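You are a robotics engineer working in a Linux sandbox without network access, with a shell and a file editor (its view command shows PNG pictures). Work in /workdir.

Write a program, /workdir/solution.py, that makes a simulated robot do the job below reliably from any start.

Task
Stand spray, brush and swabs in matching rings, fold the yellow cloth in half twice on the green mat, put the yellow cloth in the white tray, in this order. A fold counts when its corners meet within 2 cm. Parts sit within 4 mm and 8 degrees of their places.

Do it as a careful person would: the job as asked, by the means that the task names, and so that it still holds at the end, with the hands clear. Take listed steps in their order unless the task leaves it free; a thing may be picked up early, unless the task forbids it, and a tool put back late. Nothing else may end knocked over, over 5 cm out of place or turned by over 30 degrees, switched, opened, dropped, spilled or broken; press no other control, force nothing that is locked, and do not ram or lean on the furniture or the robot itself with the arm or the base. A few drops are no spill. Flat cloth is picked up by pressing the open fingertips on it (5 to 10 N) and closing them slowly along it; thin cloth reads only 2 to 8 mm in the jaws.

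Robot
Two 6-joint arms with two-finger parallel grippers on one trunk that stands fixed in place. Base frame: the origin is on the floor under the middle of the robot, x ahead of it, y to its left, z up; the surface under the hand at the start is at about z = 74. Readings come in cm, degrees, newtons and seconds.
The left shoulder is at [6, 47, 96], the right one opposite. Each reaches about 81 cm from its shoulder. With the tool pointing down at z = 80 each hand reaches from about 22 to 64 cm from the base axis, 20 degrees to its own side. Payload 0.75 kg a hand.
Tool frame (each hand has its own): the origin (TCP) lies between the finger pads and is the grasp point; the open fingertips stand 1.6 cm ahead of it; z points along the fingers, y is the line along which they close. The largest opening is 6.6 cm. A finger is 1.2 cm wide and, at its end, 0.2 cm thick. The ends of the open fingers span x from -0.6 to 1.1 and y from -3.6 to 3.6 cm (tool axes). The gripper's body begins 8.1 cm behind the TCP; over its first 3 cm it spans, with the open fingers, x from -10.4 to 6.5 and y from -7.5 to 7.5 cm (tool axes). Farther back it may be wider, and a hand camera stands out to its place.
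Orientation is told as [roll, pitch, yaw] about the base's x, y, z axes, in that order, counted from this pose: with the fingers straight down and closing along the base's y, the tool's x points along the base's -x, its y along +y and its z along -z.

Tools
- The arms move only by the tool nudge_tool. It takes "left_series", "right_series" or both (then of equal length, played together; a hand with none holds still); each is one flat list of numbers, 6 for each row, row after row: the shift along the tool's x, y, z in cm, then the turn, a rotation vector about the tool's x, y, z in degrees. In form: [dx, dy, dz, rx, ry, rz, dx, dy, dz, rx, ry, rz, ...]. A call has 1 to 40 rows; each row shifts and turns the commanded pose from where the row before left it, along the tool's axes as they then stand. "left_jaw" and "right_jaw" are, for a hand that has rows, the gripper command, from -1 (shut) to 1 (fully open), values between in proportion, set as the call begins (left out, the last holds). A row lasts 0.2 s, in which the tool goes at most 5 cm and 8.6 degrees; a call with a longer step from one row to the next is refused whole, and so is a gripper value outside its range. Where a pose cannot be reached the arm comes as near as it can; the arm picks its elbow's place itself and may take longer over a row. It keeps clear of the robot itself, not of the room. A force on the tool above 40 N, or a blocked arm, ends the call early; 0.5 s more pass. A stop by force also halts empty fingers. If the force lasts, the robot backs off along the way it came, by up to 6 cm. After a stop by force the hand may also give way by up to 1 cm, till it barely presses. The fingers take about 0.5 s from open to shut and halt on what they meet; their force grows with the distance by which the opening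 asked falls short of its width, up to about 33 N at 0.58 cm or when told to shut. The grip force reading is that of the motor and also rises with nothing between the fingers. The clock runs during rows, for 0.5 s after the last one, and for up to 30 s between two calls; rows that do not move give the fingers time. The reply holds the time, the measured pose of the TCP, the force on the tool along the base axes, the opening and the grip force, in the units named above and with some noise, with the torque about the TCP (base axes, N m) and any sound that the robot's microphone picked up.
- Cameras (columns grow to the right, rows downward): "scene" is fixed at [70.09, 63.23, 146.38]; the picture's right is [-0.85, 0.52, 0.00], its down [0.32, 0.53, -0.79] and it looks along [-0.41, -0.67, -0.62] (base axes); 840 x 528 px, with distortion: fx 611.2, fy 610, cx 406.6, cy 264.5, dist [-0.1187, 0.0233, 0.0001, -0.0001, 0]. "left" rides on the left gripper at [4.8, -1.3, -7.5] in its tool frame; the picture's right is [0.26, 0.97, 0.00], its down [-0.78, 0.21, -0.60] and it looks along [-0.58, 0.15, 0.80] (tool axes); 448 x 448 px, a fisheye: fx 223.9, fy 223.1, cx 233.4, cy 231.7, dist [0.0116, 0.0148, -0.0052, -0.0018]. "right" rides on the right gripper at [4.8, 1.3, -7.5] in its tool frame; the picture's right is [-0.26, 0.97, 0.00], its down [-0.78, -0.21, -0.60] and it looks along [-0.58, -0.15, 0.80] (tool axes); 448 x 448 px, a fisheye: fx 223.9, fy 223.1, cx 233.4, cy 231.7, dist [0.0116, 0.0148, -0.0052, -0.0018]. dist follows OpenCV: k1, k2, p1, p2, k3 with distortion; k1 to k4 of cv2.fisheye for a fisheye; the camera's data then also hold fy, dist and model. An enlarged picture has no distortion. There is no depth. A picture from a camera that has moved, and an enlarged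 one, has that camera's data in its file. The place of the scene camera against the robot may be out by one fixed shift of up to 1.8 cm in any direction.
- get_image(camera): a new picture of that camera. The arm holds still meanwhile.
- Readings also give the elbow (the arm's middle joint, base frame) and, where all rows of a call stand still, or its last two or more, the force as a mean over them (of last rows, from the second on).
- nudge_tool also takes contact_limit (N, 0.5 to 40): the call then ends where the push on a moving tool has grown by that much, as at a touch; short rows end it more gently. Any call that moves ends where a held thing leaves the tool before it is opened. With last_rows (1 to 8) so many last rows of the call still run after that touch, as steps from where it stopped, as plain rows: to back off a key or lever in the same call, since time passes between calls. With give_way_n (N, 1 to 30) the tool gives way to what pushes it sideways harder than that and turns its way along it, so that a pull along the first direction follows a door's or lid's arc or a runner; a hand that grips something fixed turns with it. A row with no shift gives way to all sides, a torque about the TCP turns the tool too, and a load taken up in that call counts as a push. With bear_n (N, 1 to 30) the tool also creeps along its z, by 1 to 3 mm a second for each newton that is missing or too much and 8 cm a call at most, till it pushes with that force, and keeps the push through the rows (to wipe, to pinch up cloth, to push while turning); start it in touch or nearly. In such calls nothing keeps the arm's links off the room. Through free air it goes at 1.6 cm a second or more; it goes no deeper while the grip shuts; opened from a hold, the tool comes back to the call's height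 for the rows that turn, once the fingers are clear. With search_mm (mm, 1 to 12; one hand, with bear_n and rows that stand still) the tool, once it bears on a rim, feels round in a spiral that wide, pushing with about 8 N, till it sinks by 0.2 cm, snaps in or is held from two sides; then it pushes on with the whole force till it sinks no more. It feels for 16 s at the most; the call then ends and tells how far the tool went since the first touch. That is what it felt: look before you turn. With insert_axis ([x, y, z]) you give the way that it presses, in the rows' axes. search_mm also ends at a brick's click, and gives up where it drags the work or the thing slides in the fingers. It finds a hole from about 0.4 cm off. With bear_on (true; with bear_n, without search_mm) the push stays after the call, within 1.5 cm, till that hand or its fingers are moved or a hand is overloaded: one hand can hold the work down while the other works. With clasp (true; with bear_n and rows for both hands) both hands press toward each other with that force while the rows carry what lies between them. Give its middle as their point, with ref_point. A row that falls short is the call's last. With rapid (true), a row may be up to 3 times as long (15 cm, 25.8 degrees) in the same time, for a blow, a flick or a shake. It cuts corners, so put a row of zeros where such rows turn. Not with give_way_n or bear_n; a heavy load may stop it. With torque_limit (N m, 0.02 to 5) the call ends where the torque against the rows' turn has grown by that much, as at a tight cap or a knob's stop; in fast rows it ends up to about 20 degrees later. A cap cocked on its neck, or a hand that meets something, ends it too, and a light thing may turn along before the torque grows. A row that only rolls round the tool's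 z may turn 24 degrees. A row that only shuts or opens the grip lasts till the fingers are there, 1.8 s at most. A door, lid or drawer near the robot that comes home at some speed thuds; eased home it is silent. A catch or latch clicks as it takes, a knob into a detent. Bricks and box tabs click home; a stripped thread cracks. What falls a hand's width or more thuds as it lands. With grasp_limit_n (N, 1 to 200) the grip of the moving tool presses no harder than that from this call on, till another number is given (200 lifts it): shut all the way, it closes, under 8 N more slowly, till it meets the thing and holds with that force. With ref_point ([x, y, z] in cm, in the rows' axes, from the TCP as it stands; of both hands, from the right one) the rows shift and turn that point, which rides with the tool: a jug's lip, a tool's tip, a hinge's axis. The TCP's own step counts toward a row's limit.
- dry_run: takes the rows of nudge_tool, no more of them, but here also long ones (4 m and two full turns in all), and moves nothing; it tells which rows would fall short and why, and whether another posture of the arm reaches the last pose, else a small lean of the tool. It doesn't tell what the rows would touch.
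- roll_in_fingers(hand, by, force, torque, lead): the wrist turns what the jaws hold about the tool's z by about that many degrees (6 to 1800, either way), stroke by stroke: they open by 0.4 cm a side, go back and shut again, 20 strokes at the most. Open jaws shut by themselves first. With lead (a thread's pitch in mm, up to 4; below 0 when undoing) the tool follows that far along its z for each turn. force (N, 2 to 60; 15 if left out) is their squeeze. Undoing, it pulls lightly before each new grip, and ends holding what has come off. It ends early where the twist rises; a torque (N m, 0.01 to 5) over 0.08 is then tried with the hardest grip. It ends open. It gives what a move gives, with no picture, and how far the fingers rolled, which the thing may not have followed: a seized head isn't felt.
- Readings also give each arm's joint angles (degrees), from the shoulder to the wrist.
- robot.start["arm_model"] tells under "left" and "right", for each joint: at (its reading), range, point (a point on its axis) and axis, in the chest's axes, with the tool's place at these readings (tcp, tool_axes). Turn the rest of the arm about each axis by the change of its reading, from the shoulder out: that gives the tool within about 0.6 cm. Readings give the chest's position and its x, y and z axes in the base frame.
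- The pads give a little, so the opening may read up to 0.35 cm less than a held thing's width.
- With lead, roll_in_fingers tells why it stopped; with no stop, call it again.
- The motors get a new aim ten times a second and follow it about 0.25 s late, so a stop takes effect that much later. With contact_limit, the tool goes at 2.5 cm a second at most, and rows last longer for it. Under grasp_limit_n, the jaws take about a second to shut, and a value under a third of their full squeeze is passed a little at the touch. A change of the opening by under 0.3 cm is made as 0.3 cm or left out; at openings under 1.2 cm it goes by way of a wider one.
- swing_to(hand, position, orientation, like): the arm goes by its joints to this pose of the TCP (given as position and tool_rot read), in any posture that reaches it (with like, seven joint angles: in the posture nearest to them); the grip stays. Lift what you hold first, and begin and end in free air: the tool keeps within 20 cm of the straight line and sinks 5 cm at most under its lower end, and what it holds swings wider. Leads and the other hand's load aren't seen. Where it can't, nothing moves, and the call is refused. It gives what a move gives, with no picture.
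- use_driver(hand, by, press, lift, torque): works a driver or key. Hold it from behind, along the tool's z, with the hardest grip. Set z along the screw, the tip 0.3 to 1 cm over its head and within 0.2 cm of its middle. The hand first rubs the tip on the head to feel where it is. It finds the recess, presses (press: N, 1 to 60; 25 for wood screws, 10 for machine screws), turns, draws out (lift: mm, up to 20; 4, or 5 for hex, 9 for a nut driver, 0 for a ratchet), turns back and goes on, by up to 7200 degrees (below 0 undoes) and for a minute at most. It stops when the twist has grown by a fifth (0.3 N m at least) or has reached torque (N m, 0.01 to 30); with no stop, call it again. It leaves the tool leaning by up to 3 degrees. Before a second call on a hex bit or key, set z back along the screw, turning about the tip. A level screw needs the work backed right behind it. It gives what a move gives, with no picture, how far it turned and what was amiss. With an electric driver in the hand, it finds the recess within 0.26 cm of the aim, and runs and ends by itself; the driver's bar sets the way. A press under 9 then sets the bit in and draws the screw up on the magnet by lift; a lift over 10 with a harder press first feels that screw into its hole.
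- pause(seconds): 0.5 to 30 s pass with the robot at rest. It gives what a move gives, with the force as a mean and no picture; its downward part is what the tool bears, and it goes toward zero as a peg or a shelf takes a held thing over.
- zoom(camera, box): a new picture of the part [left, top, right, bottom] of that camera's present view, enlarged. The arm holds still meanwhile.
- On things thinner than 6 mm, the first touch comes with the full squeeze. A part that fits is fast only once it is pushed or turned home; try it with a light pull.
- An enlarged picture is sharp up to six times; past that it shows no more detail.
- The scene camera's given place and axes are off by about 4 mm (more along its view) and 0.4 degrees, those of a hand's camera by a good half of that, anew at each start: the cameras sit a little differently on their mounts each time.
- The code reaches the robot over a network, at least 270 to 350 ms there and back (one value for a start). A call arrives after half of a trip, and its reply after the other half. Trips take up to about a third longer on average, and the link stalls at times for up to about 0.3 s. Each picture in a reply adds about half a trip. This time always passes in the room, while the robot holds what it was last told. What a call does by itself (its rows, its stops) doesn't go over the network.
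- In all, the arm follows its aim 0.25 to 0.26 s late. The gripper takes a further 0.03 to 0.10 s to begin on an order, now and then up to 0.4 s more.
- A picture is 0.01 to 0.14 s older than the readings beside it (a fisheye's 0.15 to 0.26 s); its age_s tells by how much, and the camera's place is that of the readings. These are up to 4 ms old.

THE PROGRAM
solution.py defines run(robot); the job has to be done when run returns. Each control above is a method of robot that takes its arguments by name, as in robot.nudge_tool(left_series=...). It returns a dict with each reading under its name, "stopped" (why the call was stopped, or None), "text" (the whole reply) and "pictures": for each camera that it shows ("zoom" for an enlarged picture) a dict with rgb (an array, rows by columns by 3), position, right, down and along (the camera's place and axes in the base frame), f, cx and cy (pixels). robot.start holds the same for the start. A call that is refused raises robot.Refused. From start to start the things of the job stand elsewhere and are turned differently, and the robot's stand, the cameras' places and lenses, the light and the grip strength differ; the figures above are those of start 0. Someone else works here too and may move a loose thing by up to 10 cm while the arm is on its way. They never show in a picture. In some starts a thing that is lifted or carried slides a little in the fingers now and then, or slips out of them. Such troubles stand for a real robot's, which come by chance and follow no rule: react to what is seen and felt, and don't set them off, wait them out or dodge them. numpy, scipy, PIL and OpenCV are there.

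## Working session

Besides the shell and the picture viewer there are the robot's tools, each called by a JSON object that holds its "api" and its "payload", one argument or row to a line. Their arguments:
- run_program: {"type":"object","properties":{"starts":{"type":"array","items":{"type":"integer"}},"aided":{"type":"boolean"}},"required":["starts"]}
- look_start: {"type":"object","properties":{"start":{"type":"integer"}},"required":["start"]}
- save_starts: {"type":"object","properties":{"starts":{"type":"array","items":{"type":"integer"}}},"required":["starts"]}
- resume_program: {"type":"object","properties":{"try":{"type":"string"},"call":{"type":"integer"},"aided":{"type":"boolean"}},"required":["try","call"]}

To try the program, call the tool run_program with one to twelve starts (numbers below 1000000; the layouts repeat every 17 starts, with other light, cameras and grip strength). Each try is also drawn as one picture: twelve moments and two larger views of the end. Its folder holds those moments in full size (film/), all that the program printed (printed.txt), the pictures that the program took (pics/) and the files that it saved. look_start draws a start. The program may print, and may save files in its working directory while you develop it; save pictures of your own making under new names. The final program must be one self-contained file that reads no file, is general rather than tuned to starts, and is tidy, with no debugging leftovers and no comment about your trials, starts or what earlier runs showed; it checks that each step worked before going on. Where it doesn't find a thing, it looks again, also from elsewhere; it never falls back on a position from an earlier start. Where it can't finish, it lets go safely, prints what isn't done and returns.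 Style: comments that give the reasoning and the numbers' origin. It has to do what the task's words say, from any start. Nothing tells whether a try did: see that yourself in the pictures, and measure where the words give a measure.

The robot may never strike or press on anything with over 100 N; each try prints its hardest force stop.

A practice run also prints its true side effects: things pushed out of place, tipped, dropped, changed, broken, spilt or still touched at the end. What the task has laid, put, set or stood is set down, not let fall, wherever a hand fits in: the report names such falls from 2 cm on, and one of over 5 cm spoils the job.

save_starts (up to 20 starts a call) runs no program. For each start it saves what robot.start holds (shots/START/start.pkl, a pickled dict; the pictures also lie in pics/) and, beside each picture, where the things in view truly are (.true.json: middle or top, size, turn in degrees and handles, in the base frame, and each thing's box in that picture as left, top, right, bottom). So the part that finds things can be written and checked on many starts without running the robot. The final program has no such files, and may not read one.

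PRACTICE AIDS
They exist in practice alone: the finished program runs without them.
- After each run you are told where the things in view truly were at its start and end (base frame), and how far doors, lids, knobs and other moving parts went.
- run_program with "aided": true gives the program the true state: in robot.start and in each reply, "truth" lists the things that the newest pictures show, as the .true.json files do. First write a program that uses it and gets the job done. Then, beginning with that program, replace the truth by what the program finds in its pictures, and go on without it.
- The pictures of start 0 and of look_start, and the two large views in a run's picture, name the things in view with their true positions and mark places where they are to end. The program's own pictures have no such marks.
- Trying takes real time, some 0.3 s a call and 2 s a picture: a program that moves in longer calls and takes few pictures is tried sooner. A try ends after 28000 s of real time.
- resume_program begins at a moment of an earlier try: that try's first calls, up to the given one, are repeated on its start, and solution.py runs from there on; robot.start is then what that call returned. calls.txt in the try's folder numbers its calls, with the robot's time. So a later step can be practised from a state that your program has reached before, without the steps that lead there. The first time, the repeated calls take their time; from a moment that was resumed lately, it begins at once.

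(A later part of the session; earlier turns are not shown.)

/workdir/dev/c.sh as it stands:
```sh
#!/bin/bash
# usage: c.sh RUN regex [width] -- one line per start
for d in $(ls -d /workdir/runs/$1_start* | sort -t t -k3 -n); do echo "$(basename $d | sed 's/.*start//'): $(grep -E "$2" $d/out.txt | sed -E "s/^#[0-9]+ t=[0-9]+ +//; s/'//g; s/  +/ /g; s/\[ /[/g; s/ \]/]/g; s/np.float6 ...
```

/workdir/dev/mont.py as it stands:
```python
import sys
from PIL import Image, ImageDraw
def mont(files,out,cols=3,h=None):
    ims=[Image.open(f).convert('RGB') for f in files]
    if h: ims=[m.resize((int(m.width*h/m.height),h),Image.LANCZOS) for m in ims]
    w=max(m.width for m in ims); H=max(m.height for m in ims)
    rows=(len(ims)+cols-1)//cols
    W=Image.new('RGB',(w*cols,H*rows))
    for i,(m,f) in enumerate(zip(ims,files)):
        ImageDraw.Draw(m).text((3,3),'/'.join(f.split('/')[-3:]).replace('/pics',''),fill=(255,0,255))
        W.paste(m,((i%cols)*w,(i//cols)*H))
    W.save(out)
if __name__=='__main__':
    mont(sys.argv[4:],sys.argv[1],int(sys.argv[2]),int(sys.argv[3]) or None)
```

{"api": "run_program", "payload": {
  "starts": [6,19,34,55,73,94,114,132,151,154,178,198],
  "aided": true
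}}

```text
start 6: the program ran to its end; ended at 153 s after 85 calls; force stops 1, the hardest at 40 N; side effects: none; picture: runs/039_start6/film.png
truly, at the start (base frame, cm): screen spray middle [61.7, -24.2, 79.6], turned 8.0 degrees; dust brush middle [62.6, -29.8, 78.2], turned 40.0 degrees; swab tube middle [70.8, -25.1, 78.0], turned -26.0 degrees; yellow cloth middle [49.1, 4.6, 74.3], its own corners [[30.7, 19.5, 74.3], [34.2, -12.6, 74.3], [66.4, -9.7, 74.3], [62.9, 22.4, 74.3]], 100% lying open; green mat top [47.3, 8.0, 74.2], turned 90.0 degrees; white tray top [39.1, -25.0, 74.4], turned 90.0 degrees; battery cell middle [34.8, -43.0, 75.5], turned -90.0 degrees; battery cell middle [38.8, -43.0, 75.5], turned 90.0 degrees; white tray middle [41.8, -25.0, 75.7], turned -90.0 degrees; battery cell middle [42.8, -43.0, 75.5], turned 90.0 degrees; battery cell middle [46.8, -43.0, 75.5], turned -90.0 degrees; cell rest middle [44.8, -43.0, 74.5], turned -90.0 degrees; battery cell middle [50.8, -43.0, 75.5], turned -90.0 degrees; battery cell middle [54.8, -43.0, 75.5], turned 90.0 degrees
truly, at the end (base frame, cm): screen spray middle [61.7, -24.2, 79.6], turned 8.0 degrees; dust brush middle [62.6, -29.8, 78.2], turned 40.0 degrees; swab tube middle [70.8, -25.1, 78.0], turned -26.0 degrees; yellow cloth middle [38.1, -24.5, 74.9], its own corners [[45.6, -16.4, 74.5], [46.0, -17.3, 74.9], [46.0, -16.1, 74.7], [44.7, -16.8, 74.7]], 28% lying open; green mat top [47.3, 8.0, 74.2], turned 90.0 degrees; white tray top [39.1, -25.0, 74.4], turned 90.0 degrees; white tray middle [41.8, -25.0, 75.7], turned -90.0 degrees; battery cell middle [42.8, -43.0, 75.5], turned 90.0 degrees; battery cell middle [46.8, -43.0, 75.5],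 turned -90.0 degrees; battery cell middle [38.8, -43.0, 75.5], turned 90.0 degrees; cell rest middle [44.8, -43.0, 74.5], turned -90.0 degrees; battery cell middle [50.8, -43.0, 75.5], turned -90.0 degrees; battery cell middle [34.8, -43.0, 75.5], turned -90.0 degrees; battery cell middle [54.8, -43.0, 75.5], turned 90.0 degrees; port board middle [48.8, 58.8, 75.6], turned -90.0 degrees; phone battery middle [48.7, 65.4, 75.7], turned -90.0 degrees

start 19: the program ran to its end; ended at 162 s after 86 calls; force stops 0; side effects: none; picture: runs/039_start19/film.png
truly, at the start (base frame, cm): screen spray middle [71.4, -23.9, 79.6], turned 0.0 degrees; dust brush middle [58.7, -35.9, 78.2], turned -178.0 degrees; swab tube middle [58.8, -26.3, 78.0], turned -145.0 degrees; yellow cloth middle [50.5, -1.5, 74.3], its own corners [[31.9, 13.1, 74.3], [35.9, -18.9, 74.3], [68.0, -15.5, 74.3], [64.0, 16.5, 74.3]], 100% lying open; green mat top [47.3, -2.0, 74.2], turned 90.0 degrees; white tray top [39.1, -35.0, 74.4], turned 90.0 degrees; white tray middle [41.8, -35.0, 75.7], turned -90.0 degrees; battery cell middle [38.8, -53.0, 75.5], turned 90.0 degrees; battery cell middle [42.8, -53.0, 75.5], turned 90.0 degrees; battery cell middle [34.8, -53.0, 75.5], turned -90.0 degrees; battery cell middle [46.8, -53.0, 75.5], turned -90.0 degrees; cell rest middle [44.8, -53.0, 74.5], turned -90.0 degrees; battery cell middle [50.8, -53.0, 75.5], turned -90.0 degrees; battery cell middle [54.8, -53.0, 75.5], turned 90.0 degrees; lower battery shell middle [44.8, -74.0, 74.6], turned -90.0 degrees
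truly, at the end (base frame, cm): screen spray middle [71.4, -23.9, 79.6], turned 0.0 degrees; dust brush middle [58.7, -35.9, 78.2], turned -178.0 degrees; swab tube middle [58.8, -26.3, 78.0], turned -145.0 degrees; yellow cloth middle [37.9, -33.8, 74.9], its own corners [[47.3, -27.0, 74.5], [43.9, -27.2, 75.1], [46.5, -26.3, 74.9], [45.4, -25.6, 74.5]], 27% lying open; green mat top [47.3, -2.0, 74.2], turned 90.0 degrees; white tray top [39.1, -35.0, 74.4], turned 90.0 degrees; white tray middle [41.8, -35.0, 75.7], turned -90.0 degrees; battery cell middle [42.8, -53.0, 75.5], turned 90.0 degrees; battery cell middle [38.8, -53.0, 75.5], turned 90.0 degrees; battery cell middle [46.8, -53.0, 75.5], turned -90.0 degrees; cell rest middle [44.8, -53.0, 74.5], turned -90.0 degrees; battery cell middle [34.8, -53.0, 75.5], turned -90.0 degrees; battery cell middle [50.8, -53.0, 75.5], turned -90.0 degrees; battery cell middle [54.8, -53.0, 75.5], turned 90.0 degrees; port board middle [48.8, 48.8, 75.6], turned -90.0 degrees; phone battery middle [48.7, 55.4, 75.7], turned -90.0 degrees

start 34: the program ran to its end; ended at 160 s after 85 calls; force stops 0; side effects: none; picture: runs/039_start34/film.png
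truly, at the start (base frame, cm): screen spray middle [61.4, -45.0, 79.6], turned 40.0 degrees; dust brush middle [69.0, -16.5, 78.2], turned 88.0 degrees; swab tube middle [67.9, -31.0, 78.0], turned -88.0 degrees; yellow cloth middle [46.0, 7.0, 74.3], its own corners [[27.6, 22.0, 74.3], [31.1, -10.2, 74.3], [63.3, -7.4, 74.3], [59.8, 24.8, 74.3]], 100% lying open; green mat top [47.3, 8.0, 74.2], turned 90.0 degrees; white tray top [39.1, -25.0, 74.4], turned 90.0 degrees; minus contact middle [35.6, -83.1, 75.5], turned -90.0 degrees; bridge contact middle [42.2, -83.1, 75.5], turned -90.0 degrees; contact rest middle [44.8, -85.5, 74.5], turned -90.0 degrees; lower battery shell middle [44.8, -64.0, 74.6], turned -90.0 degrees; white tray middle [41.8, -25.0, 75.7], turned -90.0 degrees; upper battery shell middle [56.3, -64.0, 74.7], turned -90.0 degrees; battery cell middle [34.8, -43.0, 75.5], turned -90.0 degrees; battery cell middle [38.8, -43.0, 75.5], turned 90.0 degrees; battery cell middle [42.8, -43.0, 75.5], turned 90.0 degrees
truly, at the end (base frame, cm): screen spray middle [61.4, -45.0, 79.6], turned 40.0 degrees; dust brush middle [69.0, -16.5, 78.2], turned 88.0 degrees; swab tube middle [67.9, -31.0, 78.0], turned -88.0 degrees; yellow cloth middle [38.7, -25.5, 74.9], its own corners [[46.4, -16.1, 74.5], [46.1, -19.0, 74.9], [45.7, -17.5, 74.9], [45.7, -17.2, 74.7]], 26% lying open; green mat top [47.3, 8.0, 74.2], turned 90.0 degrees; white tray top [39.1, -25.0, 74.4], turned 90.0 degrees; white tray middle [41.8, -25.0, 75.7], turned -90.0 degrees; battery cell middle [42.8, -43.0, 75.5], turned 90.0 degrees; battery cell middle [38.8, -43.0, 75.5], turned 90.0 degrees; battery cell middle [46.8, -43.0, 75.5], turned -90.0 degrees;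 cell rest middle [44.8, -43.0, 74.5], turned -90.0 degrees; battery cell middle [34.8, -43.0, 75.5], turned -90.0 degrees; battery cell middle [50.8, -43.0, 75.5], turned -90.0 degrees; battery cell middle [54.8, -43.0, 75.5], turned 90.0 degrees; port board middle [48.8, 58.8, 75.6], turned -90.0 degrees; loudspeaker middle [54.7, 58.8, 75.7], turned -90.0 degrees

start 55: the program ran to its end; ended at 160 s after 86 calls; force stops 0; side effects: none; picture: runs/039_start55/film.png
truly, at the start (base frame, cm): screen spray middle [63.7, -40.5, 79.6], turned -136.0 degrees; dust brush middle [59.7, -25.6, 78.2], turned -145.0 degrees; swab tube middle [68.8, -22.5, 78.0], turned -136.0 degrees; yellow cloth middle [47.5, 6.2, 74.3], its own corners [[29.7, 21.9, 74.3], [32.0, -10.4, 74.3], [64.2, -8.8, 74.3], [62.0, 23.4, 74.3]], 100% lying open; green mat top [47.3, 3.0, 74.2], turned 90.0 degrees; white tray top [39.1, -30.0, 74.4], turned 90.0 degrees; white tray middle [41.8, -30.0, 75.7], turned -90.0 degrees; battery cell middle [38.8, -48.0, 75.5], turned 90.0 degrees; battery cell middle [42.8, -48.0, 75.5], turned 90.0 degrees; battery cell middle [34.8, -48.0, 75.5], turned -90.0 degrees; battery cell middle [46.8, -48.0, 75.5], turned -90.0 degrees; cell rest middle [44.8, -48.0, 74.5], turned -90.0 degrees; battery cell middle [50.8, -48.0, 75.5], turned -90.0 degrees; battery cell middle [54.8, -48.0, 75.5], turned 90.0 degrees
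truly, at the end (base frame, cm): screen spray middle [63.7, -40.5, 79.6], turned -136.0 degrees; dust brush middle [59.7, -25.6, 78.2], turned -145.0 degrees; swab tube middle [68.8, -22.5, 78.0], turned -136.0 degrees; yellow cloth middle [38.7, -29.1, 74.9], its own corners [[47.0, -20.8, 74.5], [46.3, -22.8, 74.9], [45.9, -21.2, 74.9], [46.4, -21.2, 74.7]], 26% lying open; green mat top [47.3, 3.0, 74.2], turned 90.0 degrees; white tray top [39.1, -30.0, 74.4], turned 90.0 degrees; white tray middle [41.8, -30.0, 75.7], turned -90.0 degrees; battery cell middle [42.8, -48.0, 75.5], turned 90.0 degrees; battery cell middle [46.8, -48.0, 75.5], turned -90.0 degrees; battery cell middle [38.8, -48.0, 75.5], turned 90.0 degrees; cell rest middle [44.8, -48.0, 74.5], turned -90.0 degrees; battery cell middle [50.8, -48.0, 75.5], turned -90.0 degrees; battery cell middle [34.8, -48.0, 75.5], turned -90.0 degrees; battery cell middle [54.8, -48.0, 75.5], turned 90.0 degrees; port board middle [48.8, 53.8, 75.6], turned -90.0 degrees; loudspeaker middle [54.7, 53.8, 75.7], turned -90.0 degrees

start 73: the program ran to its end; ended at 175 s after 98 calls; force stops 0; side effects: none; picture: runs/039_start73/film.png
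truly, at the start (base frame, cm): screen spray middle [72.9, -24.1, 79.6], turned 88.0 degrees; dust brush middle [60.4, -28.3, 78.2], turned -36.0 degrees; swab tube middle [61.7, -41.7, 78.0], turned 133.0 degrees; yellow cloth middle [48.7, -3.0, 74.3], its own corners [[29.2, 10.5, 74.3], [35.2, -21.3, 74.3], [67.0, -16.0, 74.3], [61.1, 15.8, 74.3]], 100% lying open; green mat top [47.3, -2.0, 74.2], turned 90.0 degrees; white tray top [39.1, -35.0, 74.4], turned 90.0 degrees; white tray middle [41.8, -35.0, 75.7], turned -90.0 degrees; battery cell middle [34.8, -53.0, 75.5], turned -90.0 degrees; battery cell middle [38.8, -53.0, 75.5], turned 90.0 degrees; battery cell middle [42.8, -53.0, 75.5], turned 90.0 degrees; battery cell middle [46.8, -53.0, 75.5], turned -90.0 degrees; cell rest middle [44.8, -53.0, 74.5], turned -90.0 degrees; battery cell middle [50.8, -53.0, 75.5], turned -90.0 degrees; battery cell middle [54.8, -53.0, 75.5], turned 90.0 degrees
truly, at the end (base frame, cm): screen spray middle [72.9, -24.1, 79.6], turned 88.0 degrees; dust brush middle [60.4, -28.3, 78.2], turned -36.0 degrees; swab tube middle [61.7, -41.7, 78.0], turned 133.0 degrees; yellow cloth middle [36.9, 7.1, 74.7], its own corners [[45.4, 14.7, 74.3], [40.9, 15.5, 74.7], [44.4, 15.6, 74.7], [44.0, 15.9, 74.4]], 28% lying open; green mat top [47.3, -2.0, 74.2], turned 90.0 degrees; white tray middle [41.8, -35.0, 75.7], turned -90.0 degrees; port board middle [48.8, 48.8, 75.6], turned -90.0 degrees; phone battery middle [48.7, 55.4, 75.7], turned -90.0 degrees; module rest middle [53.3, 53.0, 74.7], turned -90.0 degrees

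start 94: the program ran to its end; ended at 157 s after 86 calls; force stops 0; side effects: none; picture: runs/039_start94/film.png
truly, at the start (base frame, cm): screen spray middle [60.0, -22.8, 79.6], turned 149.0 degrees; dust brush middle [60.8, -35.2, 78.2], turned -93.0 degrees; swab tube middle [68.4, -33.7, 78.0], turned -13.0 degrees; yellow cloth middle [45.0, 10.9, 74.3], its own corners [[26.7, 25.9, 74.3], [30.1, -6.2, 74.3], [62.2, -3.5, 74.3], [58.8, 28.6, 74.3]], 100% lying open; green mat top [47.3, 8.0, 74.2], turned 90.0 degrees; white tray top [39.1, -25.0, 74.4], turned 90.0 degrees; white tray middle [41.8, -25.0, 75.7], turned -90.0 degrees; battery cell middle [38.8, -43.0, 75.5], turned 90.0 degrees; battery cell middle [42.8, -43.0, 75.5], turned 90.0 degrees; battery cell middle [34.8, -43.0, 75.5], turned -90.0 degrees; battery cell middle [46.8, -43.0, 75.5], turned -90.0 degrees; cell rest middle [44.8, -43.0, 74.5], turned -90.0 degrees; battery cell middle [50.8, -43.0, 75.5], turned -90.0 degrees; battery cell middle [54.8, -43.0, 75.5], turned 90.0 degrees
truly, at the end (base frame, cm): screen spray middle [60.0, -22.8, 79.6], turned 149.0 degrees; dust brush middle [60.8, -35.2, 78.2], turned -93.0 degrees; swab tube middle [68.4, -33.7, 78.0], turned -13.0 degrees; yellow cloth middle [39.5, -24.6, 74.9], its own corners [[47.7, -16.4, 74.5], [47.3, -18.2, 74.9], [47.1, -16.7, 74.9], [46.7, -16.3, 74.7]], 26% lying open; green mat top [47.3, 8.0, 74.2], turned 90.0 degrees; white tray top [39.1, -25.0, 74.4], turned 90.0 degrees; white tray middle [41.8, -25.0, 75.7], turned -90.0 degrees; battery cell middle [42.8, -43.0, 75.5], turned 90.0 degrees; battery cell middle [46.8, -43.0, 75.5], turned -90.0 degrees; battery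 cell middle [38.8, -43.0, 75.5], turned 90.0 degrees; cell rest middle [44.8, -43.0, 74.5], turned -90.0 degrees; battery cell middle [50.8, -43.0, 75.5], turned -90.0 degrees; battery cell middle [34.8, -43.0, 75.5], turned -90.0 degrees; battery cell middle [54.8, -43.0, 75.5], turned 90.0 degrees; port board middle [48.8, 58.8, 75.6], turned -90.0 degrees; phone battery middle [48.7, 65.4, 75.7], turned -90.0 degrees

start 114: the program ran to its end; ended at 155 s after 86 calls; force stops 0; side effects: none; picture: runs/039_start114/film.png
truly, at the start (base frame, cm): screen spray middle [67.5, -30.7, 79.6], turned 66.0 degrees; dust brush middle [62.2, -31.6, 78.2], turned 88.0 degrees; swab tube middle [62.9, -17.7, 78.0], turned 175.0 degrees; yellow cloth middle [49.0, 7.6, 74.3], its own corners [[30.0, 21.7, 74.3], [34.9, -10.2, 74.3], [66.9, -6.0, 74.3], [62.0, 26.0, 74.3]], 100% lying open; green mat top [47.3, 8.0, 74.2], turned 90.0 degrees; white tray top [39.1, -25.0, 74.4], turned 90.0 degrees; white tray middle [41.8, -25.0, 75.7], turned -90.0 degrees; battery cell middle [34.8, -43.0, 75.5], turned -90.0 degrees; battery cell middle [38.8, -43.0, 75.5], turned 90.0 degrees; battery cell middle [42.8, -43.0, 75.5], turned 90.0 degrees; battery cell middle [46.8, -43.0, 75.5], turned -90.0 degrees; cell rest middle [44.8, -43.0, 74.5], turned -90.0 degrees; battery cell middle [50.8, -43.0, 75.5], turned -90.0 degrees; battery cell middle [54.8, -43.0, 75.5], turned 90.0 degrees
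truly, at the end (base frame, cm): screen spray middle [67.5, -30.7, 79.6], turned 66.0 degrees; dust brush middle [62.2, -31.6, 78.2], turned 88.0 degrees; swab tube middle [62.9, -17.7, 78.0], turned 175.0 degrees; yellow cloth middle [38.9, -24.0, 74.9], its own corners [[47.7, -15.8, 74.5], [45.5, -17.0, 75.0], [46.5, -16.2, 74.7], [44.7, -15.1, 75.3]], 27% lying open; green mat top [47.3, 8.0, 74.2], turned 90.0 degrees; white tray top [39.1, -25.0, 74.4], turned 90.0 degrees; white tray middle [41.8, -25.0, 75.7], turned -90.0 degrees; battery cell middle [42.8, -43.0, 75.5], turned 90.0 degrees; battery cell middle [46.8, -43.0, 75.5], turned -90.0 degrees; battery cell middle [38.8, -43.0, 75.5], turned 90.0 degrees; cell rest middle [44.8, -43.0, 74.5], turned -90.0 degrees; battery cell middle [50.8, -43.0, 75.5], turned -90.0 degrees; battery cell middle [34.8, -43.0, 75.5], turned -90.0 degrees; battery cell middle [54.8, -43.0, 75.5], turned 90.0 degrees; port board middle [48.8, 58.8, 75.6], turned -90.0 degrees; loudspeaker middle [54.7, 58.8, 75.7], turned -90.0 degrees

start 132: the program ran to its end; ended at 169 s after 95 calls; force stops 0; side effects: none; picture: runs/039_start132/film.png
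truly, at the start (base frame, cm): screen spray middle [66.5, -18.6, 79.6], turned 165.0 degrees; dust brush middle [65.7, -30.4, 78.2], turned -76.0 degrees; swab tube middle [60.9, -41.2, 78.0], turned 7.0 degrees; yellow cloth middle [45.7, 5.7, 74.3], its own corners [[27.6, 21.0, 74.3], [30.5, -11.2, 74.3], [62.7, -9.0, 74.3], [59.8, 23.2, 74.3]], 100% lying open; green mat top [47.3, 8.0, 74.2], turned 90.0 degrees; white tray top [39.1, -25.0, 74.4], turned 90.0 degrees; battery cell middle [42.8, -43.0, 75.5], turned 90.0 degrees; white tray middle [41.8, -25.0, 75.7], turned -90.0 degrees; battery cell middle [38.8, -43.0, 75.5], turned 90.0 degrees; battery cell middle [46.8, -43.0, 75.5], turned -90.0 degrees; battery cell middle [34.8, -43.0, 75.5], turned -90.0 degrees; battery cell middle [50.8, -43.0, 75.5], turned -90.0 degrees; cell rest middle [44.8, -43.0, 74.5], turned -90.0 degrees; battery cell middle [54.8, -43.0, 75.5], turned 90.0 degrees; lower battery shell middle [44.8, -64.0, 74.6], turned -90.0 degrees; upper battery shell middle [56.3, -64.0, 74.7], turned -90.0 degrees
truly, at the end (base frame, cm): screen spray middle [66.5, -18.6, 79.6], turned 165.0 degrees; dust brush middle [65.7, -30.4, 78.2], turned -76.0 degrees; swab tube middle [60.9, -41.2, 78.0], turned 7.0 degrees; yellow cloth middle [39.3, -24.0, 74.9], its own corners [[48.2, -16.2, 74.5], [47.6, -18.4, 75.0], [47.8, -17.1, 74.9], [47.4, -16.6, 74.7]], 26% lying open; green mat top [47.3, 8.0, 74.2], turned 90.0 degrees; white tray top [39.1, -25.0, 74.4], turned 90.0 degrees; white tray middle [41.8, -25.0, 75.7], turned -90.0 degrees; battery cell middle [42.8, -43.0, 75.5], turned 90.0 degrees; battery cell middle [46.8, -43.0, 75.5], turned -90.0 degrees; battery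 cell middle [38.8, -43.0, 75.5], turned 90.0 degrees; cell rest middle [44.8, -43.0, 74.5], turned -90.0 degrees; battery cell middle [50.8, -43.0, 75.5], turned -90.0 degrees; battery cell middle [34.8, -43.0, 75.5], turned -90.0 degrees; battery cell middle [54.8, -43.0, 75.5], turned 90.0 degrees; port board middle [48.8, 58.8, 75.6], turned -90.0 degrees; phone battery middle [48.7, 65.4, 75.7], turned -90.0 degrees

start 151: the program ran to its end; ended at 168 s after 93 calls; force stops 0; side effects: none; picture: runs/039_start151/film.png
truly, at the start (base frame, cm): screen spray middle [65.6, -42.1, 79.6], turned 99.0 degrees; dust brush middle [62.4, -29.7, 78.2], turned -149.0 degrees; swab tube middle [59.4, -42.3, 78.0], turned 51.0 degrees; yellow cloth middle [46.4, 0.3, 74.3], its own corners [[29.2, 16.6, 74.3], [30.3, -15.7, 74.3], [62.6, -15.3, 74.3], [61.5, 17.0, 74.3]], 100% lying open; green mat top [47.3, -2.0, 74.2], turned 90.0 degrees; white tray top [39.1, -35.0, 74.4], turned 90.0 degrees; white tray middle [41.8, -35.0, 75.7], turned -90.0 degrees; battery cell middle [34.8, -53.0, 75.5], turned -90.0 degrees; battery cell middle [38.8, -53.0, 75.5], turned 90.0 degrees; battery cell middle [42.8, -53.0, 75.5], turned 90.0 degrees; battery cell middle [46.8, -53.0, 75.5], turned -90.0 degrees; cell rest middle [44.8, -53.0, 74.5], turned -90.0 degrees; battery cell middle [50.8, -53.0, 75.5], turned -90.0 degrees; battery cell middle [54.8, -53.0, 75.5], turned 90.0 degrees
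truly, at the end (base frame, cm): screen spray middle [65.6, -42.1, 79.6], turned 99.0 degrees; dust brush middle [62.4, -29.7, 78.2], turned -149.0 degrees; swab tube middle [59.4, -42.3, 78.0], turned 51.0 degrees; yellow cloth middle [39.3, -34.1, 74.8], its own corners [[48.0, -26.2, 74.5], [47.2, -27.8, 75.0], [47.4, -26.9, 74.9], [46.6, -26.1, 74.6]], 26% lying open; green mat top [47.3, -2.0, 74.2], turned 90.0 degrees; white tray top [39.1, -35.0, 74.4], turned 90.0 degrees; white tray middle [41.8, -35.0, 75.7], turned -90.0 degrees; battery cell middle [42.8, -53.0, 75.5], turned 90.0 degrees; battery cell middle [46.8, -53.0, 75.5], turned -90.0 degrees; battery cell middle [38.8, -53.0, 75.5], turned 90.0 degrees; cell rest middle [44.8, -53.0, 74.5], turned -90.0 degrees; battery cell middle [50.8, -53.0, 75.5], turned -90.0 degrees; battery cell middle [34.8, -53.0, 75.5], turned -90.0 degrees; battery cell middle [54.8, -53.0, 75.5], turned 90.0 degrees; port board middle [48.8, 48.8, 75.6], turned -90.0 degrees; phone battery middle [48.7, 55.4, 75.7], turned -90.0 degrees

start 154: the program ran to its end; ended at 72 s after 43 calls; force stops 0; side effects: none; picture: runs/039_start154/film.png
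truly, at the start (base frame, cm): screen spray middle [67.2, -24.4, 79.6], turned -13.0 degrees; dust brush middle [61.3, -25.4, 78.2], turned -84.0 degrees; swab tube middle [62.6, -31.8, 78.0], turned 173.0 degrees; yellow cloth middle [46.0, 10.0, 74.3], its own corners [[29.6, 26.9, 74.3], [29.3, -5.4, 74.3], [61.6, -6.2, 74.3], [61.8, 26.1, 74.3]], 100% lying open; green mat top [47.3, 8.0, 74.2], turned 90.0 degrees; white tray top [39.1, -25.0, 74.4], turned 90.0 degrees; white tray middle [41.8, -25.0, 75.7], turned -90.0 degrees; battery cell middle [42.8, -43.0, 75.5], turned 90.0 degrees; battery cell middle [38.8, -43.0, 75.5], turned 90.0 degrees; battery cell middle [46.8, -43.0, 75.5], turned -90.0 degrees; battery cell middle [34.8, -43.0, 75.5], turned -90.0 degrees; cell rest middle [44.8, -43.0, 74.5], turned -90.0 degrees; battery cell middle [50.8, -43.0, 75.5], turned -90.0 degrees; battery cell middle [54.8, -43.0, 75.5], turned 90.0 degrees; lower battery shell middle [44.8, -64.0, 74.6], turned -90.0 degrees
truly, at the end (base frame, cm): screen spray middle [67.2, -24.4, 79.6], turned -13.0 degrees; dust brush middle [61.3, -25.4, 78.2], turned -84.0 degrees; swab tube middle [62.6, -31.8, 78.0], turned 173.0 degrees; yellow cloth middle [46.0, 10.0, 74.3], its own corners [[29.6, 26.9, 74.3], [29.3, -5.4, 74.3], [61.6, -6.2, 74.3], [61.8, 26.1, 74.3]], 100% lying open; green mat top [47.3, 8.0, 74.2], turned 90.0 degrees; white tray top [39.1, -25.0, 74.4], turned 90.0 degrees; white tray middle [41.8, -25.0, 75.7], turned -90.0 degrees; loudspeaker middle [54.7, 58.8, 75.7], turned -90.0 degrees; battery cell middle [46.8, -43.0, 75.5], turned -90.0 degrees; battery cell middle [42.8, -43.0, 75.5], turned 90.0 degrees; cell rest middle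 [44.8, -43.0, 74.5], turned -90.0 degrees; battery cell middle [50.8, -43.0, 75.5], turned -90.0 degrees; battery cell middle [38.8, -43.0, 75.5], turned 90.0 degrees; battery cell middle [54.8, -43.0, 75.5], turned 90.0 degrees; battery cell middle [34.8, -43.0, 75.5], turned -90.0 degrees; module rest middle [53.3, 63.0, 74.7], turned -90.0 degrees

start 178: the program ran to its end; ended at 160 s after 87 calls; force stops 0; side effects: none; picture: runs/039_start178/film.png
truly, at the start (base frame, cm): screen spray middle [59.1, -27.2, 79.6], turned 175.0 degrees; dust brush middle [71.4, -20.6, 78.2], turned 16.0 degrees; swab tube middle [63.8, -17.4, 78.0], turned 33.0 degrees; yellow cloth middle [46.0, 5.9, 74.3], its own corners [[28.0, 21.4, 74.3], [30.7, -10.8, 74.3], [62.9, -8.9, 74.3], [60.3, 23.3, 74.3]], 100% lying open; green mat top [47.3, 8.0, 74.2], turned 90.0 degrees; white tray top [39.1, -25.0, 74.4], turned 90.0 degrees; white tray middle [41.8, -25.0, 75.7], turned -90.0 degrees; battery cell middle [34.8, -43.0, 75.5], turned -90.0 degrees; battery cell middle [38.8, -43.0, 75.5], turned 90.0 degrees; battery cell middle [42.8, -43.0, 75.5], turned 90.0 degrees; battery cell middle [46.8, -43.0, 75.5], turned -90.0 degrees; cell rest middle [44.8, -43.0, 74.5], turned -90.0 degrees; battery cell middle [50.8, -43.0, 75.5], turned -90.0 degrees; battery cell middle [54.8, -43.0, 75.5], turned 90.0 degrees
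truly, at the end (base frame, cm): screen spray middle [59.1, -27.2, 79.6], turned 175.0 degrees; dust brush middle [71.4, -20.6, 78.2], turned 16.0 degrees; swab tube middle [63.8, -17.4, 78.0], turned 33.0 degrees; yellow cloth middle [38.3, -23.7, 74.8], its own corners [[46.6, -15.3, 74.5], [45.8, -17.0, 75.0], [45.8, -15.9, 74.9], [45.3, -15.3, 74.7]], 25% lying open; green mat top [47.3, 8.0, 74.2], turned 90.0 degrees; white tray top [39.1, -25.0, 74.4], turned 90.0 degrees; white tray middle [41.8, -25.0, 75.7], turned -90.0 degrees; battery cell middle [42.8, -43.0, 75.5], turned 90.0 degrees; battery cell middle [46.8, -43.0, 75.5], turned -90.0 degrees; battery cell middle [38.8, -43.0, 75.5], turned 90.0 degrees; cell rest middle [44.8, -43.0, 74.5], turned -90.0 degrees; battery cell middle [50.8, -43.0, 75.5], turned -90.0 degrees; battery cell middle [34.8, -43.0, 75.5], turned -90.0 degrees; battery cell middle [54.8, -43.0, 75.5], turned 90.0 degrees; port board middle [48.8, 58.8, 75.6], turned -90.0 degrees; loudspeaker middle [54.7, 58.8, 75.7], turned -90.0 degrees

start 198: the program ran to its end; ended at 184 s after 97 calls; force stops 0; side effects: none; picture: runs/039_start198/film.png
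truly, at the start (base frame, cm): screen spray middle [59.4, -21.9, 79.6], turned -11.0 degrees; dust brush middle [61.1, -36.8, 78.2], turned 155.0 degrees; swab tube middle [58.9, -27.8, 78.0], turned -26.0 degrees; yellow cloth middle [45.3, 7.2, 74.3], its own corners [[26.5, 21.6, 74.3], [31.0, -10.4, 74.3], [63.0, -6.6, 74.3], [58.5, 25.4, 74.3]], 100% lying open; green mat top [47.3, 8.0, 74.2], turned 90.0 degrees; white tray top [39.1, -25.0, 74.4], turned 90.0 degrees; battery cell middle [42.8, -43.0, 75.5], turned 90.0 degrees; battery cell middle [38.8, -43.0, 75.5], turned 90.0 degrees; battery cell middle [46.8, -43.0, 75.5], turned -90.0 degrees; white tray middle [41.8, -25.0, 75.7], turned -90.0 degrees; battery cell middle [34.8, -43.0, 75.5], turned -90.0 degrees; cell rest middle [44.8, -43.0, 74.5], turned -90.0 degrees; battery cell middle [50.8, -43.0, 75.5], turned -90.0 degrees; battery cell middle [54.8, -43.0, 75.5], turned 90.0 degrees; lower battery shell middle [44.8, -64.0, 74.6], turned -90.0 degrees; upper battery shell middle [56.3, -64.0, 74.7], turned -90.0 degrees
truly, at the end (base frame, cm): screen spray middle [59.4, -21.9, 79.6], turned -11.0 degrees; dust brush middle [61.1, -36.8, 78.2], turned 155.0 degrees; swab tube middle [58.9, -27.8, 78.0], turned -26.0 degrees; yellow cloth middle [38.6, -24.1, 75.0], its own corners [[47.6, -16.4, 74.5], [43.8, -17.2, 75.1], [46.6, -15.8, 75.0], [42.8, -14.8, 77.1]], 28% lying open; green mat top [47.3, 8.0, 74.2], turned 90.0 degrees; white tray top [39.1, -25.0, 74.4], turned 90.0 degrees; white tray middle [41.8, -25.0, 75.7], turned -90.0 degrees; battery cell middle [42.8, -43.0, 75.5], turned 90.0 degrees; battery cell middle [46.8, -43.0, 75.5], turned -90.0 degrees; battery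 cell middle [38.8, -43.0, 75.5], turned 90.0 degrees; cell rest middle [44.8, -43.0, 74.5], turned -90.0 degrees; battery cell middle [50.8, -43.0, 75.5], turned -90.0 degrees; battery cell middle [34.8, -43.0, 75.5], turned -90.0 degrees; battery cell middle [54.8, -43.0, 75.5], turned 90.0 degrees; port board middle [48.8, 58.8, 75.6], turned -90.0 degrees; loudspeaker middle [54.7, 58.8, 75.7], turned -90.0 degrees
```

```bash
cd /workdir; dev/c.sh 039 ' V |FOLD1|PINCHED|HELD|  top|steer|STEER|FOLD2|GRIPPED|DRAWN|TRAY|well|Trouble|UNSEEN|rim None' 90 "s/ c0 .*//; s/ z .* max/ max/" | sed 's/|/\n    /g' | awk 'NF' | paste -sd'|' | sed 's/|    /|/g; s/|\([0-9]*: \)/\n\1/g'
```

```text
6: V 2.6 (30, 1.6, 4)|FOLD1 L [-.1 -.9] R [.1 -.7]|PINCHED 0 .23 d 2.7|HELD a [-1 -2.6 -4.4] b [-.2 2.5 2.1] max 4.9|top [-3.7 2.3] true [-2.6 2.5] [-4.4 2.1] .23|steer [1.7 -2.6 1.6 -2.3]|STEER a [-.4 .8 -.8] b [-.9 .2 -.1] max 1.6|FOLD2 a [-.4 .7 -.8] b [-.9 .2 -.1] max 1.6|PINCHED 0 .29 d 1.9|GRIPPED a [-.4 .4 -1] b [-.9 .3 .1] max 1.4|DRAWN a [-.1 .1 -.7] b [-.9 .5 .3] max 1.6|TRAY a [-.4 .3 -.9] b [-.9 .4 .4] max 1.5|well [-1.19 1.01] top 77.3 tray moved [-.19 .49]
19: V 3.2 (30, 1.6, 4)|FOLD1 L [-.3 .2] R [2.9 .3]|PINCHED 0 .26 d 3.3|HELD a [-0 -2.5 -3.5] b [-.2 2.8 .3] max 3.9|top [-2.7 2.9] true [-2.5 2.8] [-3.5 .3] .26|steer [.1 -3.2 .2 -3]|STEER a [1.1 .5 -.9] b [-2.3 -1 -4] max 4.1|top [.8 -2.1] true [.5 -1] [-.9 -4] .26|FOLD2 a [1.1 .5 -.8] b [-2.2 -1 -4] max 4.1|top [.8 -2.1] true [.5 -1] [-.8 -4] 2.46|PINCHED 0 .29 d 1.7|GRIPPED a [1.3 .6 -.5] b [-2.1 -1 -4.1] max 4.1|DRAWN a [.6 -0 -.4] b [-1.9 -.8 -3.5] max 3.9|TRAY a [1.4 .7 -.2] b [-1.9 -.8 -3.4] max 3.5|well [-1.37 .91] top 77.0 tray moved [-.17 -.29]
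34: V 2.6 (20, 2.2, 4)|FOLD1 L [-.1 -.7] R [.1 -.7]|PINCHED 0 .23 d 2.6|HELD a [-.6 -2 -3.9] b [-.3 2.2 2.3] max 4.5|top [-2.6 2.2] true [-2 2.2] [-3.9 2.3] .23|steer [.7 -2.5 .4 -2.5]|STEER a [-.3 .7 -.9] b [-.8 -.7 -.8] max 1.6|FOLD2 a [-.3 .7 -.9] b [-.8 -.7 -.7] max 1.6|PINCHED 0 .31 d 2.5|GRIPPED a [-.4 -0 -1.6] b [-.8 -.8 -.6] max 1.8|DRAWN a [-.5 -.5 -1.7] b [-.7 -.8 -.5] max 2.1|TRAY a [-1.1 -1.4 -2.9] b [-.7 -.7 -.3] max 2.9|well [-.14 -.53] top 77.1 tray moved [.26 -.03]
55: V 3.2 (20, 2.2, 4)|FOLD1 L [-.2 -.7] R [.1 -.6]|PINCHED 0 .23 d 3.3|HELD a [-.7 -2.5 -4.3] b [-.2 2 2.2] max 4.8|top [-2.8 2] true [-2.5 2] [-4.3 2.2] .23|steer [1 -2.3 1 -2.5]|STEER a [-.4 .5 -1.1] b [-.7 -1 -.6] max 1.7|FOLD2 a [-.4 .5 -1.1] b [-.7 -1 -.7] max 1.6|PINCHED 0 .3 d 2.5|GRIPPED a [-.4 -.1 -1.7] b [-.7 -1.1 -.7] max 1.9|DRAWN a [-.2 -.2 -.8] b [-.8 -1.3 -1] max 1.6|TRAY a [-.4 -.4 -2] b [-.6 -1.1 -.7] max 2.2|well [-.78 .83] top 77.4 tray moved [-.38 -.04]
73: V 2.6 (30, 1.6, 4)|FOLD1 L [-.4 .5] R [3.3 .8]|PINCHED 0 .26 d 2.9|HELD a [.5 -3.2 -2.8] b [-.4 3.2 .2] max 5.2|top [-3.8 3.3] true [-3.2 3.2] [-2.8 .2] .24|steer [.8 -3.6 .7 -3.5]|STEER a [1.2 .8 .7] b [-1.4 -.9 -4.5] max 4.6|top [.5 -1.2] true [.8 -.9] [.7 -4.5] .24|FOLD2 a [1.2 .9 .8] b [-1.4 -1 -4.5] max 4.6|top [.5 -1.2] true [.9 -1] [.8 -4.5] 2.54|rim None|rim None|rim None|rim None| raise Trouble("the folded cloth could not be gripped")|<run_path>.Trouble: the folded cloth could not be gripped
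94: V 3.2 (30, 1.6, 4)|FOLD1 L [0 -.7] R [.1 -.6]|PINCHED 0 .27 d 3.2|HELD a [-.7 -2.9 -4.4] b [0 2.4 2.3] max 5.0|top [-2.9 2.4] true [-2.9 2.4] [-4.4 2.3] .27|steer [.8 -2.7 .7 -2.6]|STEER a [.2 .3 -1.2] b [-1 -.7 -.5] max 1.5|FOLD2 a [.2 .2 -1.3] b [-1 -.5 -.3] max 1.7|PINCHED 0 .31 d 1.9|GRIPPED a [.3 -.2 -1.6] b [-1 -.6 -.4] max 1.9|DRAWN a [-0 -.2 -1.5] b [-1 -.7 -.5] max 1.6|TRAY a [.1 -.3 -1.8] b [-1 -.6 -.4] max 2.0|well [-.14 .55] top 77.6 tray moved [-.54 .18]
114: V 2.6 (20, 2.2, 4)|FOLD1 L [0 -1.2] R [-.3 -1.1]|PINCHED 0 .18 d 2.5|HELD a [-1.2 -4.2 -4.9] b [0 2.8 1.6] max 5.7|top [-5.2 3.3] true [-4.2 2.8] [-4.9 1.6] .18|steer [2.2 -3.6 2.1 -3.3]|STEER a [1.4 .9 -.2] b [-2.8 -.8 -1.7] max 3.1|top [.6 -.7] true [.9 -.8] [-.2 -1.7] .18|FOLD2 a [1.4 1 -.1] b [-2.9 -.8 -1.9] max 3.2|top [.8 -.8] true [1 -.8] [-.1 -1.9] 2.48|PINCHED 0 .76 d 2.3|GRIPPED a [1.4 .8 -.3] b [-2.9 -.9 -1.9] max 3.2|DRAWN a [.3 -0 -.5] b [-3 -1.2 -2.3] max 3.3|TRAY a [.6 -.4 -1.3] b [-3 -1.2 -2.2] max 3.2|well [-.81 .53] top 77.7 tray moved [-.61 -.41]
132: V 3.2 (20, 2.2, 4)|FOLD1 L [-0 -.8] R [.1 -.8]|PINCHED 0 .24 d 3.1|HELD a [-.8 -2.5 -4] b [-0 1.8 1.8] max 4.4|top [-2.5 1.8] true [-2.5 1.8] [-4 1.8] .23|steer [1 -2.1 .8 -1.7]|STEER a [-.3 -.5 -1.9] b [-.9 -.2 -.3] max 2.0|FOLD2 a [-.3 -.5 -1.9] b [-.9 -.2 -.3] max 2.0|PINCHED 0 .38 d 2.3|GRIPPED a [-.3 -.9 -2.2] b [-.9 -.5 -.5] max 2.3|DRAWN a [-.2 -.4 -1.3] b [-.9 -.5 -.6] max 1.6|TRAY a [-.4 -.9 -2.2] b [-.8 -.4 -.6] max 2.3|well [-.15 .9] top 77.0 tray moved [-.35 -.05]
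151: V 2.6 (30, 1.6, 4)|FOLD1 L [0 -.7] R [.2 -.6]|PINCHED -8 .22 d 2.9|HELD a [-.8 -2.9 -4.3] b [0 2.6 2.3] max 4.8|top [-3.3 2.5] true [-2.9 2.6] [-4.3 2.3] .21|steer [1.1 -2.8 1 -2.7]|STEER a [.6 .2 -.7] b [-1.4 -.5 -.8] max 1.5|FOLD2 a [.6 .2 -.7] b [-1.4 -.5 -.8] max 1.5|PINCHED 0 .34 d 1.8|GRIPPED a [.6 -0 -.8] b [-1.4 -.5 -.7] max 1.6|DRAWN a [-0 -.5 -1.3] b [-1.5 -.7 -.9] max 1.6|TRAY a [.1 -.7 -1.6] b [-1.4 -.6 -.8] max 1.9|well [.34 1] top 76.6 tray moved [.14 .1]
154: V 3.2 (30, 1.6, 4)|UNSEEN L [45.47 25.75 74.4] [array([29.57, 26.93, 74.4]), None]|UNSEEN L [43.97 25.82 74.4] [array([29.6 , 26.92, 74.4]), None]|UNSEEN L [43.57 25.83 74.4] [array([29.58, 26.93, 74.4]), None]|UNSEEN L [43.27 25.84 74.4] [array([29.6 , 26.92, 74.4]), None]|UNSEEN L [42.67 25.85 74.4] [array([29.58, 26.92, 74.4]), None]| raise Trouble("the cloth could not be picked up")|<run_path>.Trouble: the cloth could not be picked up
178: V 2.6 (20, 2.2, 4)|FOLD1 L [-.2 -.9] R [0 -.9]|PINCHED 0 .25 d 2.6|HELD a [-1 -3.6 -5.1] b [-.1 1.8 1.6] max 5.3|top [-3.7 1.9] true [-3.6 1.8] [-5.1 1.6] .25|steer [2.2 -2.2 2.3 -2.1]|STEER a [.2 -.1 -1.3] b [-1.2 -.4 -.7] max 1.6|FOLD2 a [.2 -0 -1.3] b [-1.2 -.4 -.7] max 1.6|PINCHED 0 .65 d 2.3|GRIPPED a [.2 -.2 -1.4] b [-1.2 -.5 -.6] max 1.7|DRAWN a [.8 .6 -.4] b [-1.3 -.7 -.9] max 2.8|TRAY a [0 -.6 -1.7] b [-1.3 -.8 -.8] max 1.9|well [-1.07 1.47] top 76.7 tray moved [-.27 .16]
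198: V 3.2 (20, 2.2, 4)|FOLD1 L [-.3 .6] R [3.4 .6]|rim None|PINCHED 0 .24 d 3.2|HELD a [.8 -2.2 -2.3] b [-1 2.4 -.9] max 4.5|top [-2.9 2.6] true [-2.2 2.4] [-2.3 -.9] .24|steer [.6 -2.9 .7 -2.9]|STEER a [2.8 .4 -.1] b [-4.5 -.8 -4.2] max 5.4|top [2 -4.5] true [.4 -.8] [-.1 -4.2] .24|FOLD2 a [2.8 .4 -.1] b [-4.5 -.8 -4.2] max 5.4|top [1.9 -4.5] true [.4 -.8] [-.1 -4.2] 2.55|PINCHED 0 .71 d 2.4|GRIPPED a [3 .5 .4] b [-4.5 -.8 -4] max 5.4|DRAWN a [.7 .2 -.7] b [-4.9 -1.2 -4] max 6.0|TRAY a [1.5 .6 -.8] b [-4.8 -1 -3.8] max 5.7|well [-.94 1.23] top 77.4 tray moved [-.43 .36]
```

```bash
cd /workdir; python3 dev/mont.py /tmp/m.png 6 300 $(for s in 19 73 114 198 34 151; do ls runs/039_start$s/dbg_*_HELD.png; done) $(for s in 19 73 114 198 34 151; do ls runs/039_start$s/dbg_*_STEER.png; done)  $(for s in 19 73 114 198 34 151; do ls runs/039_start$s/dbg_*_FOLD2.png; done) $(for s in 19 114 198 34 151; do ls runs/039_start$s/dbg_*_TRAY.png; done)
```

```text
(no output)
```

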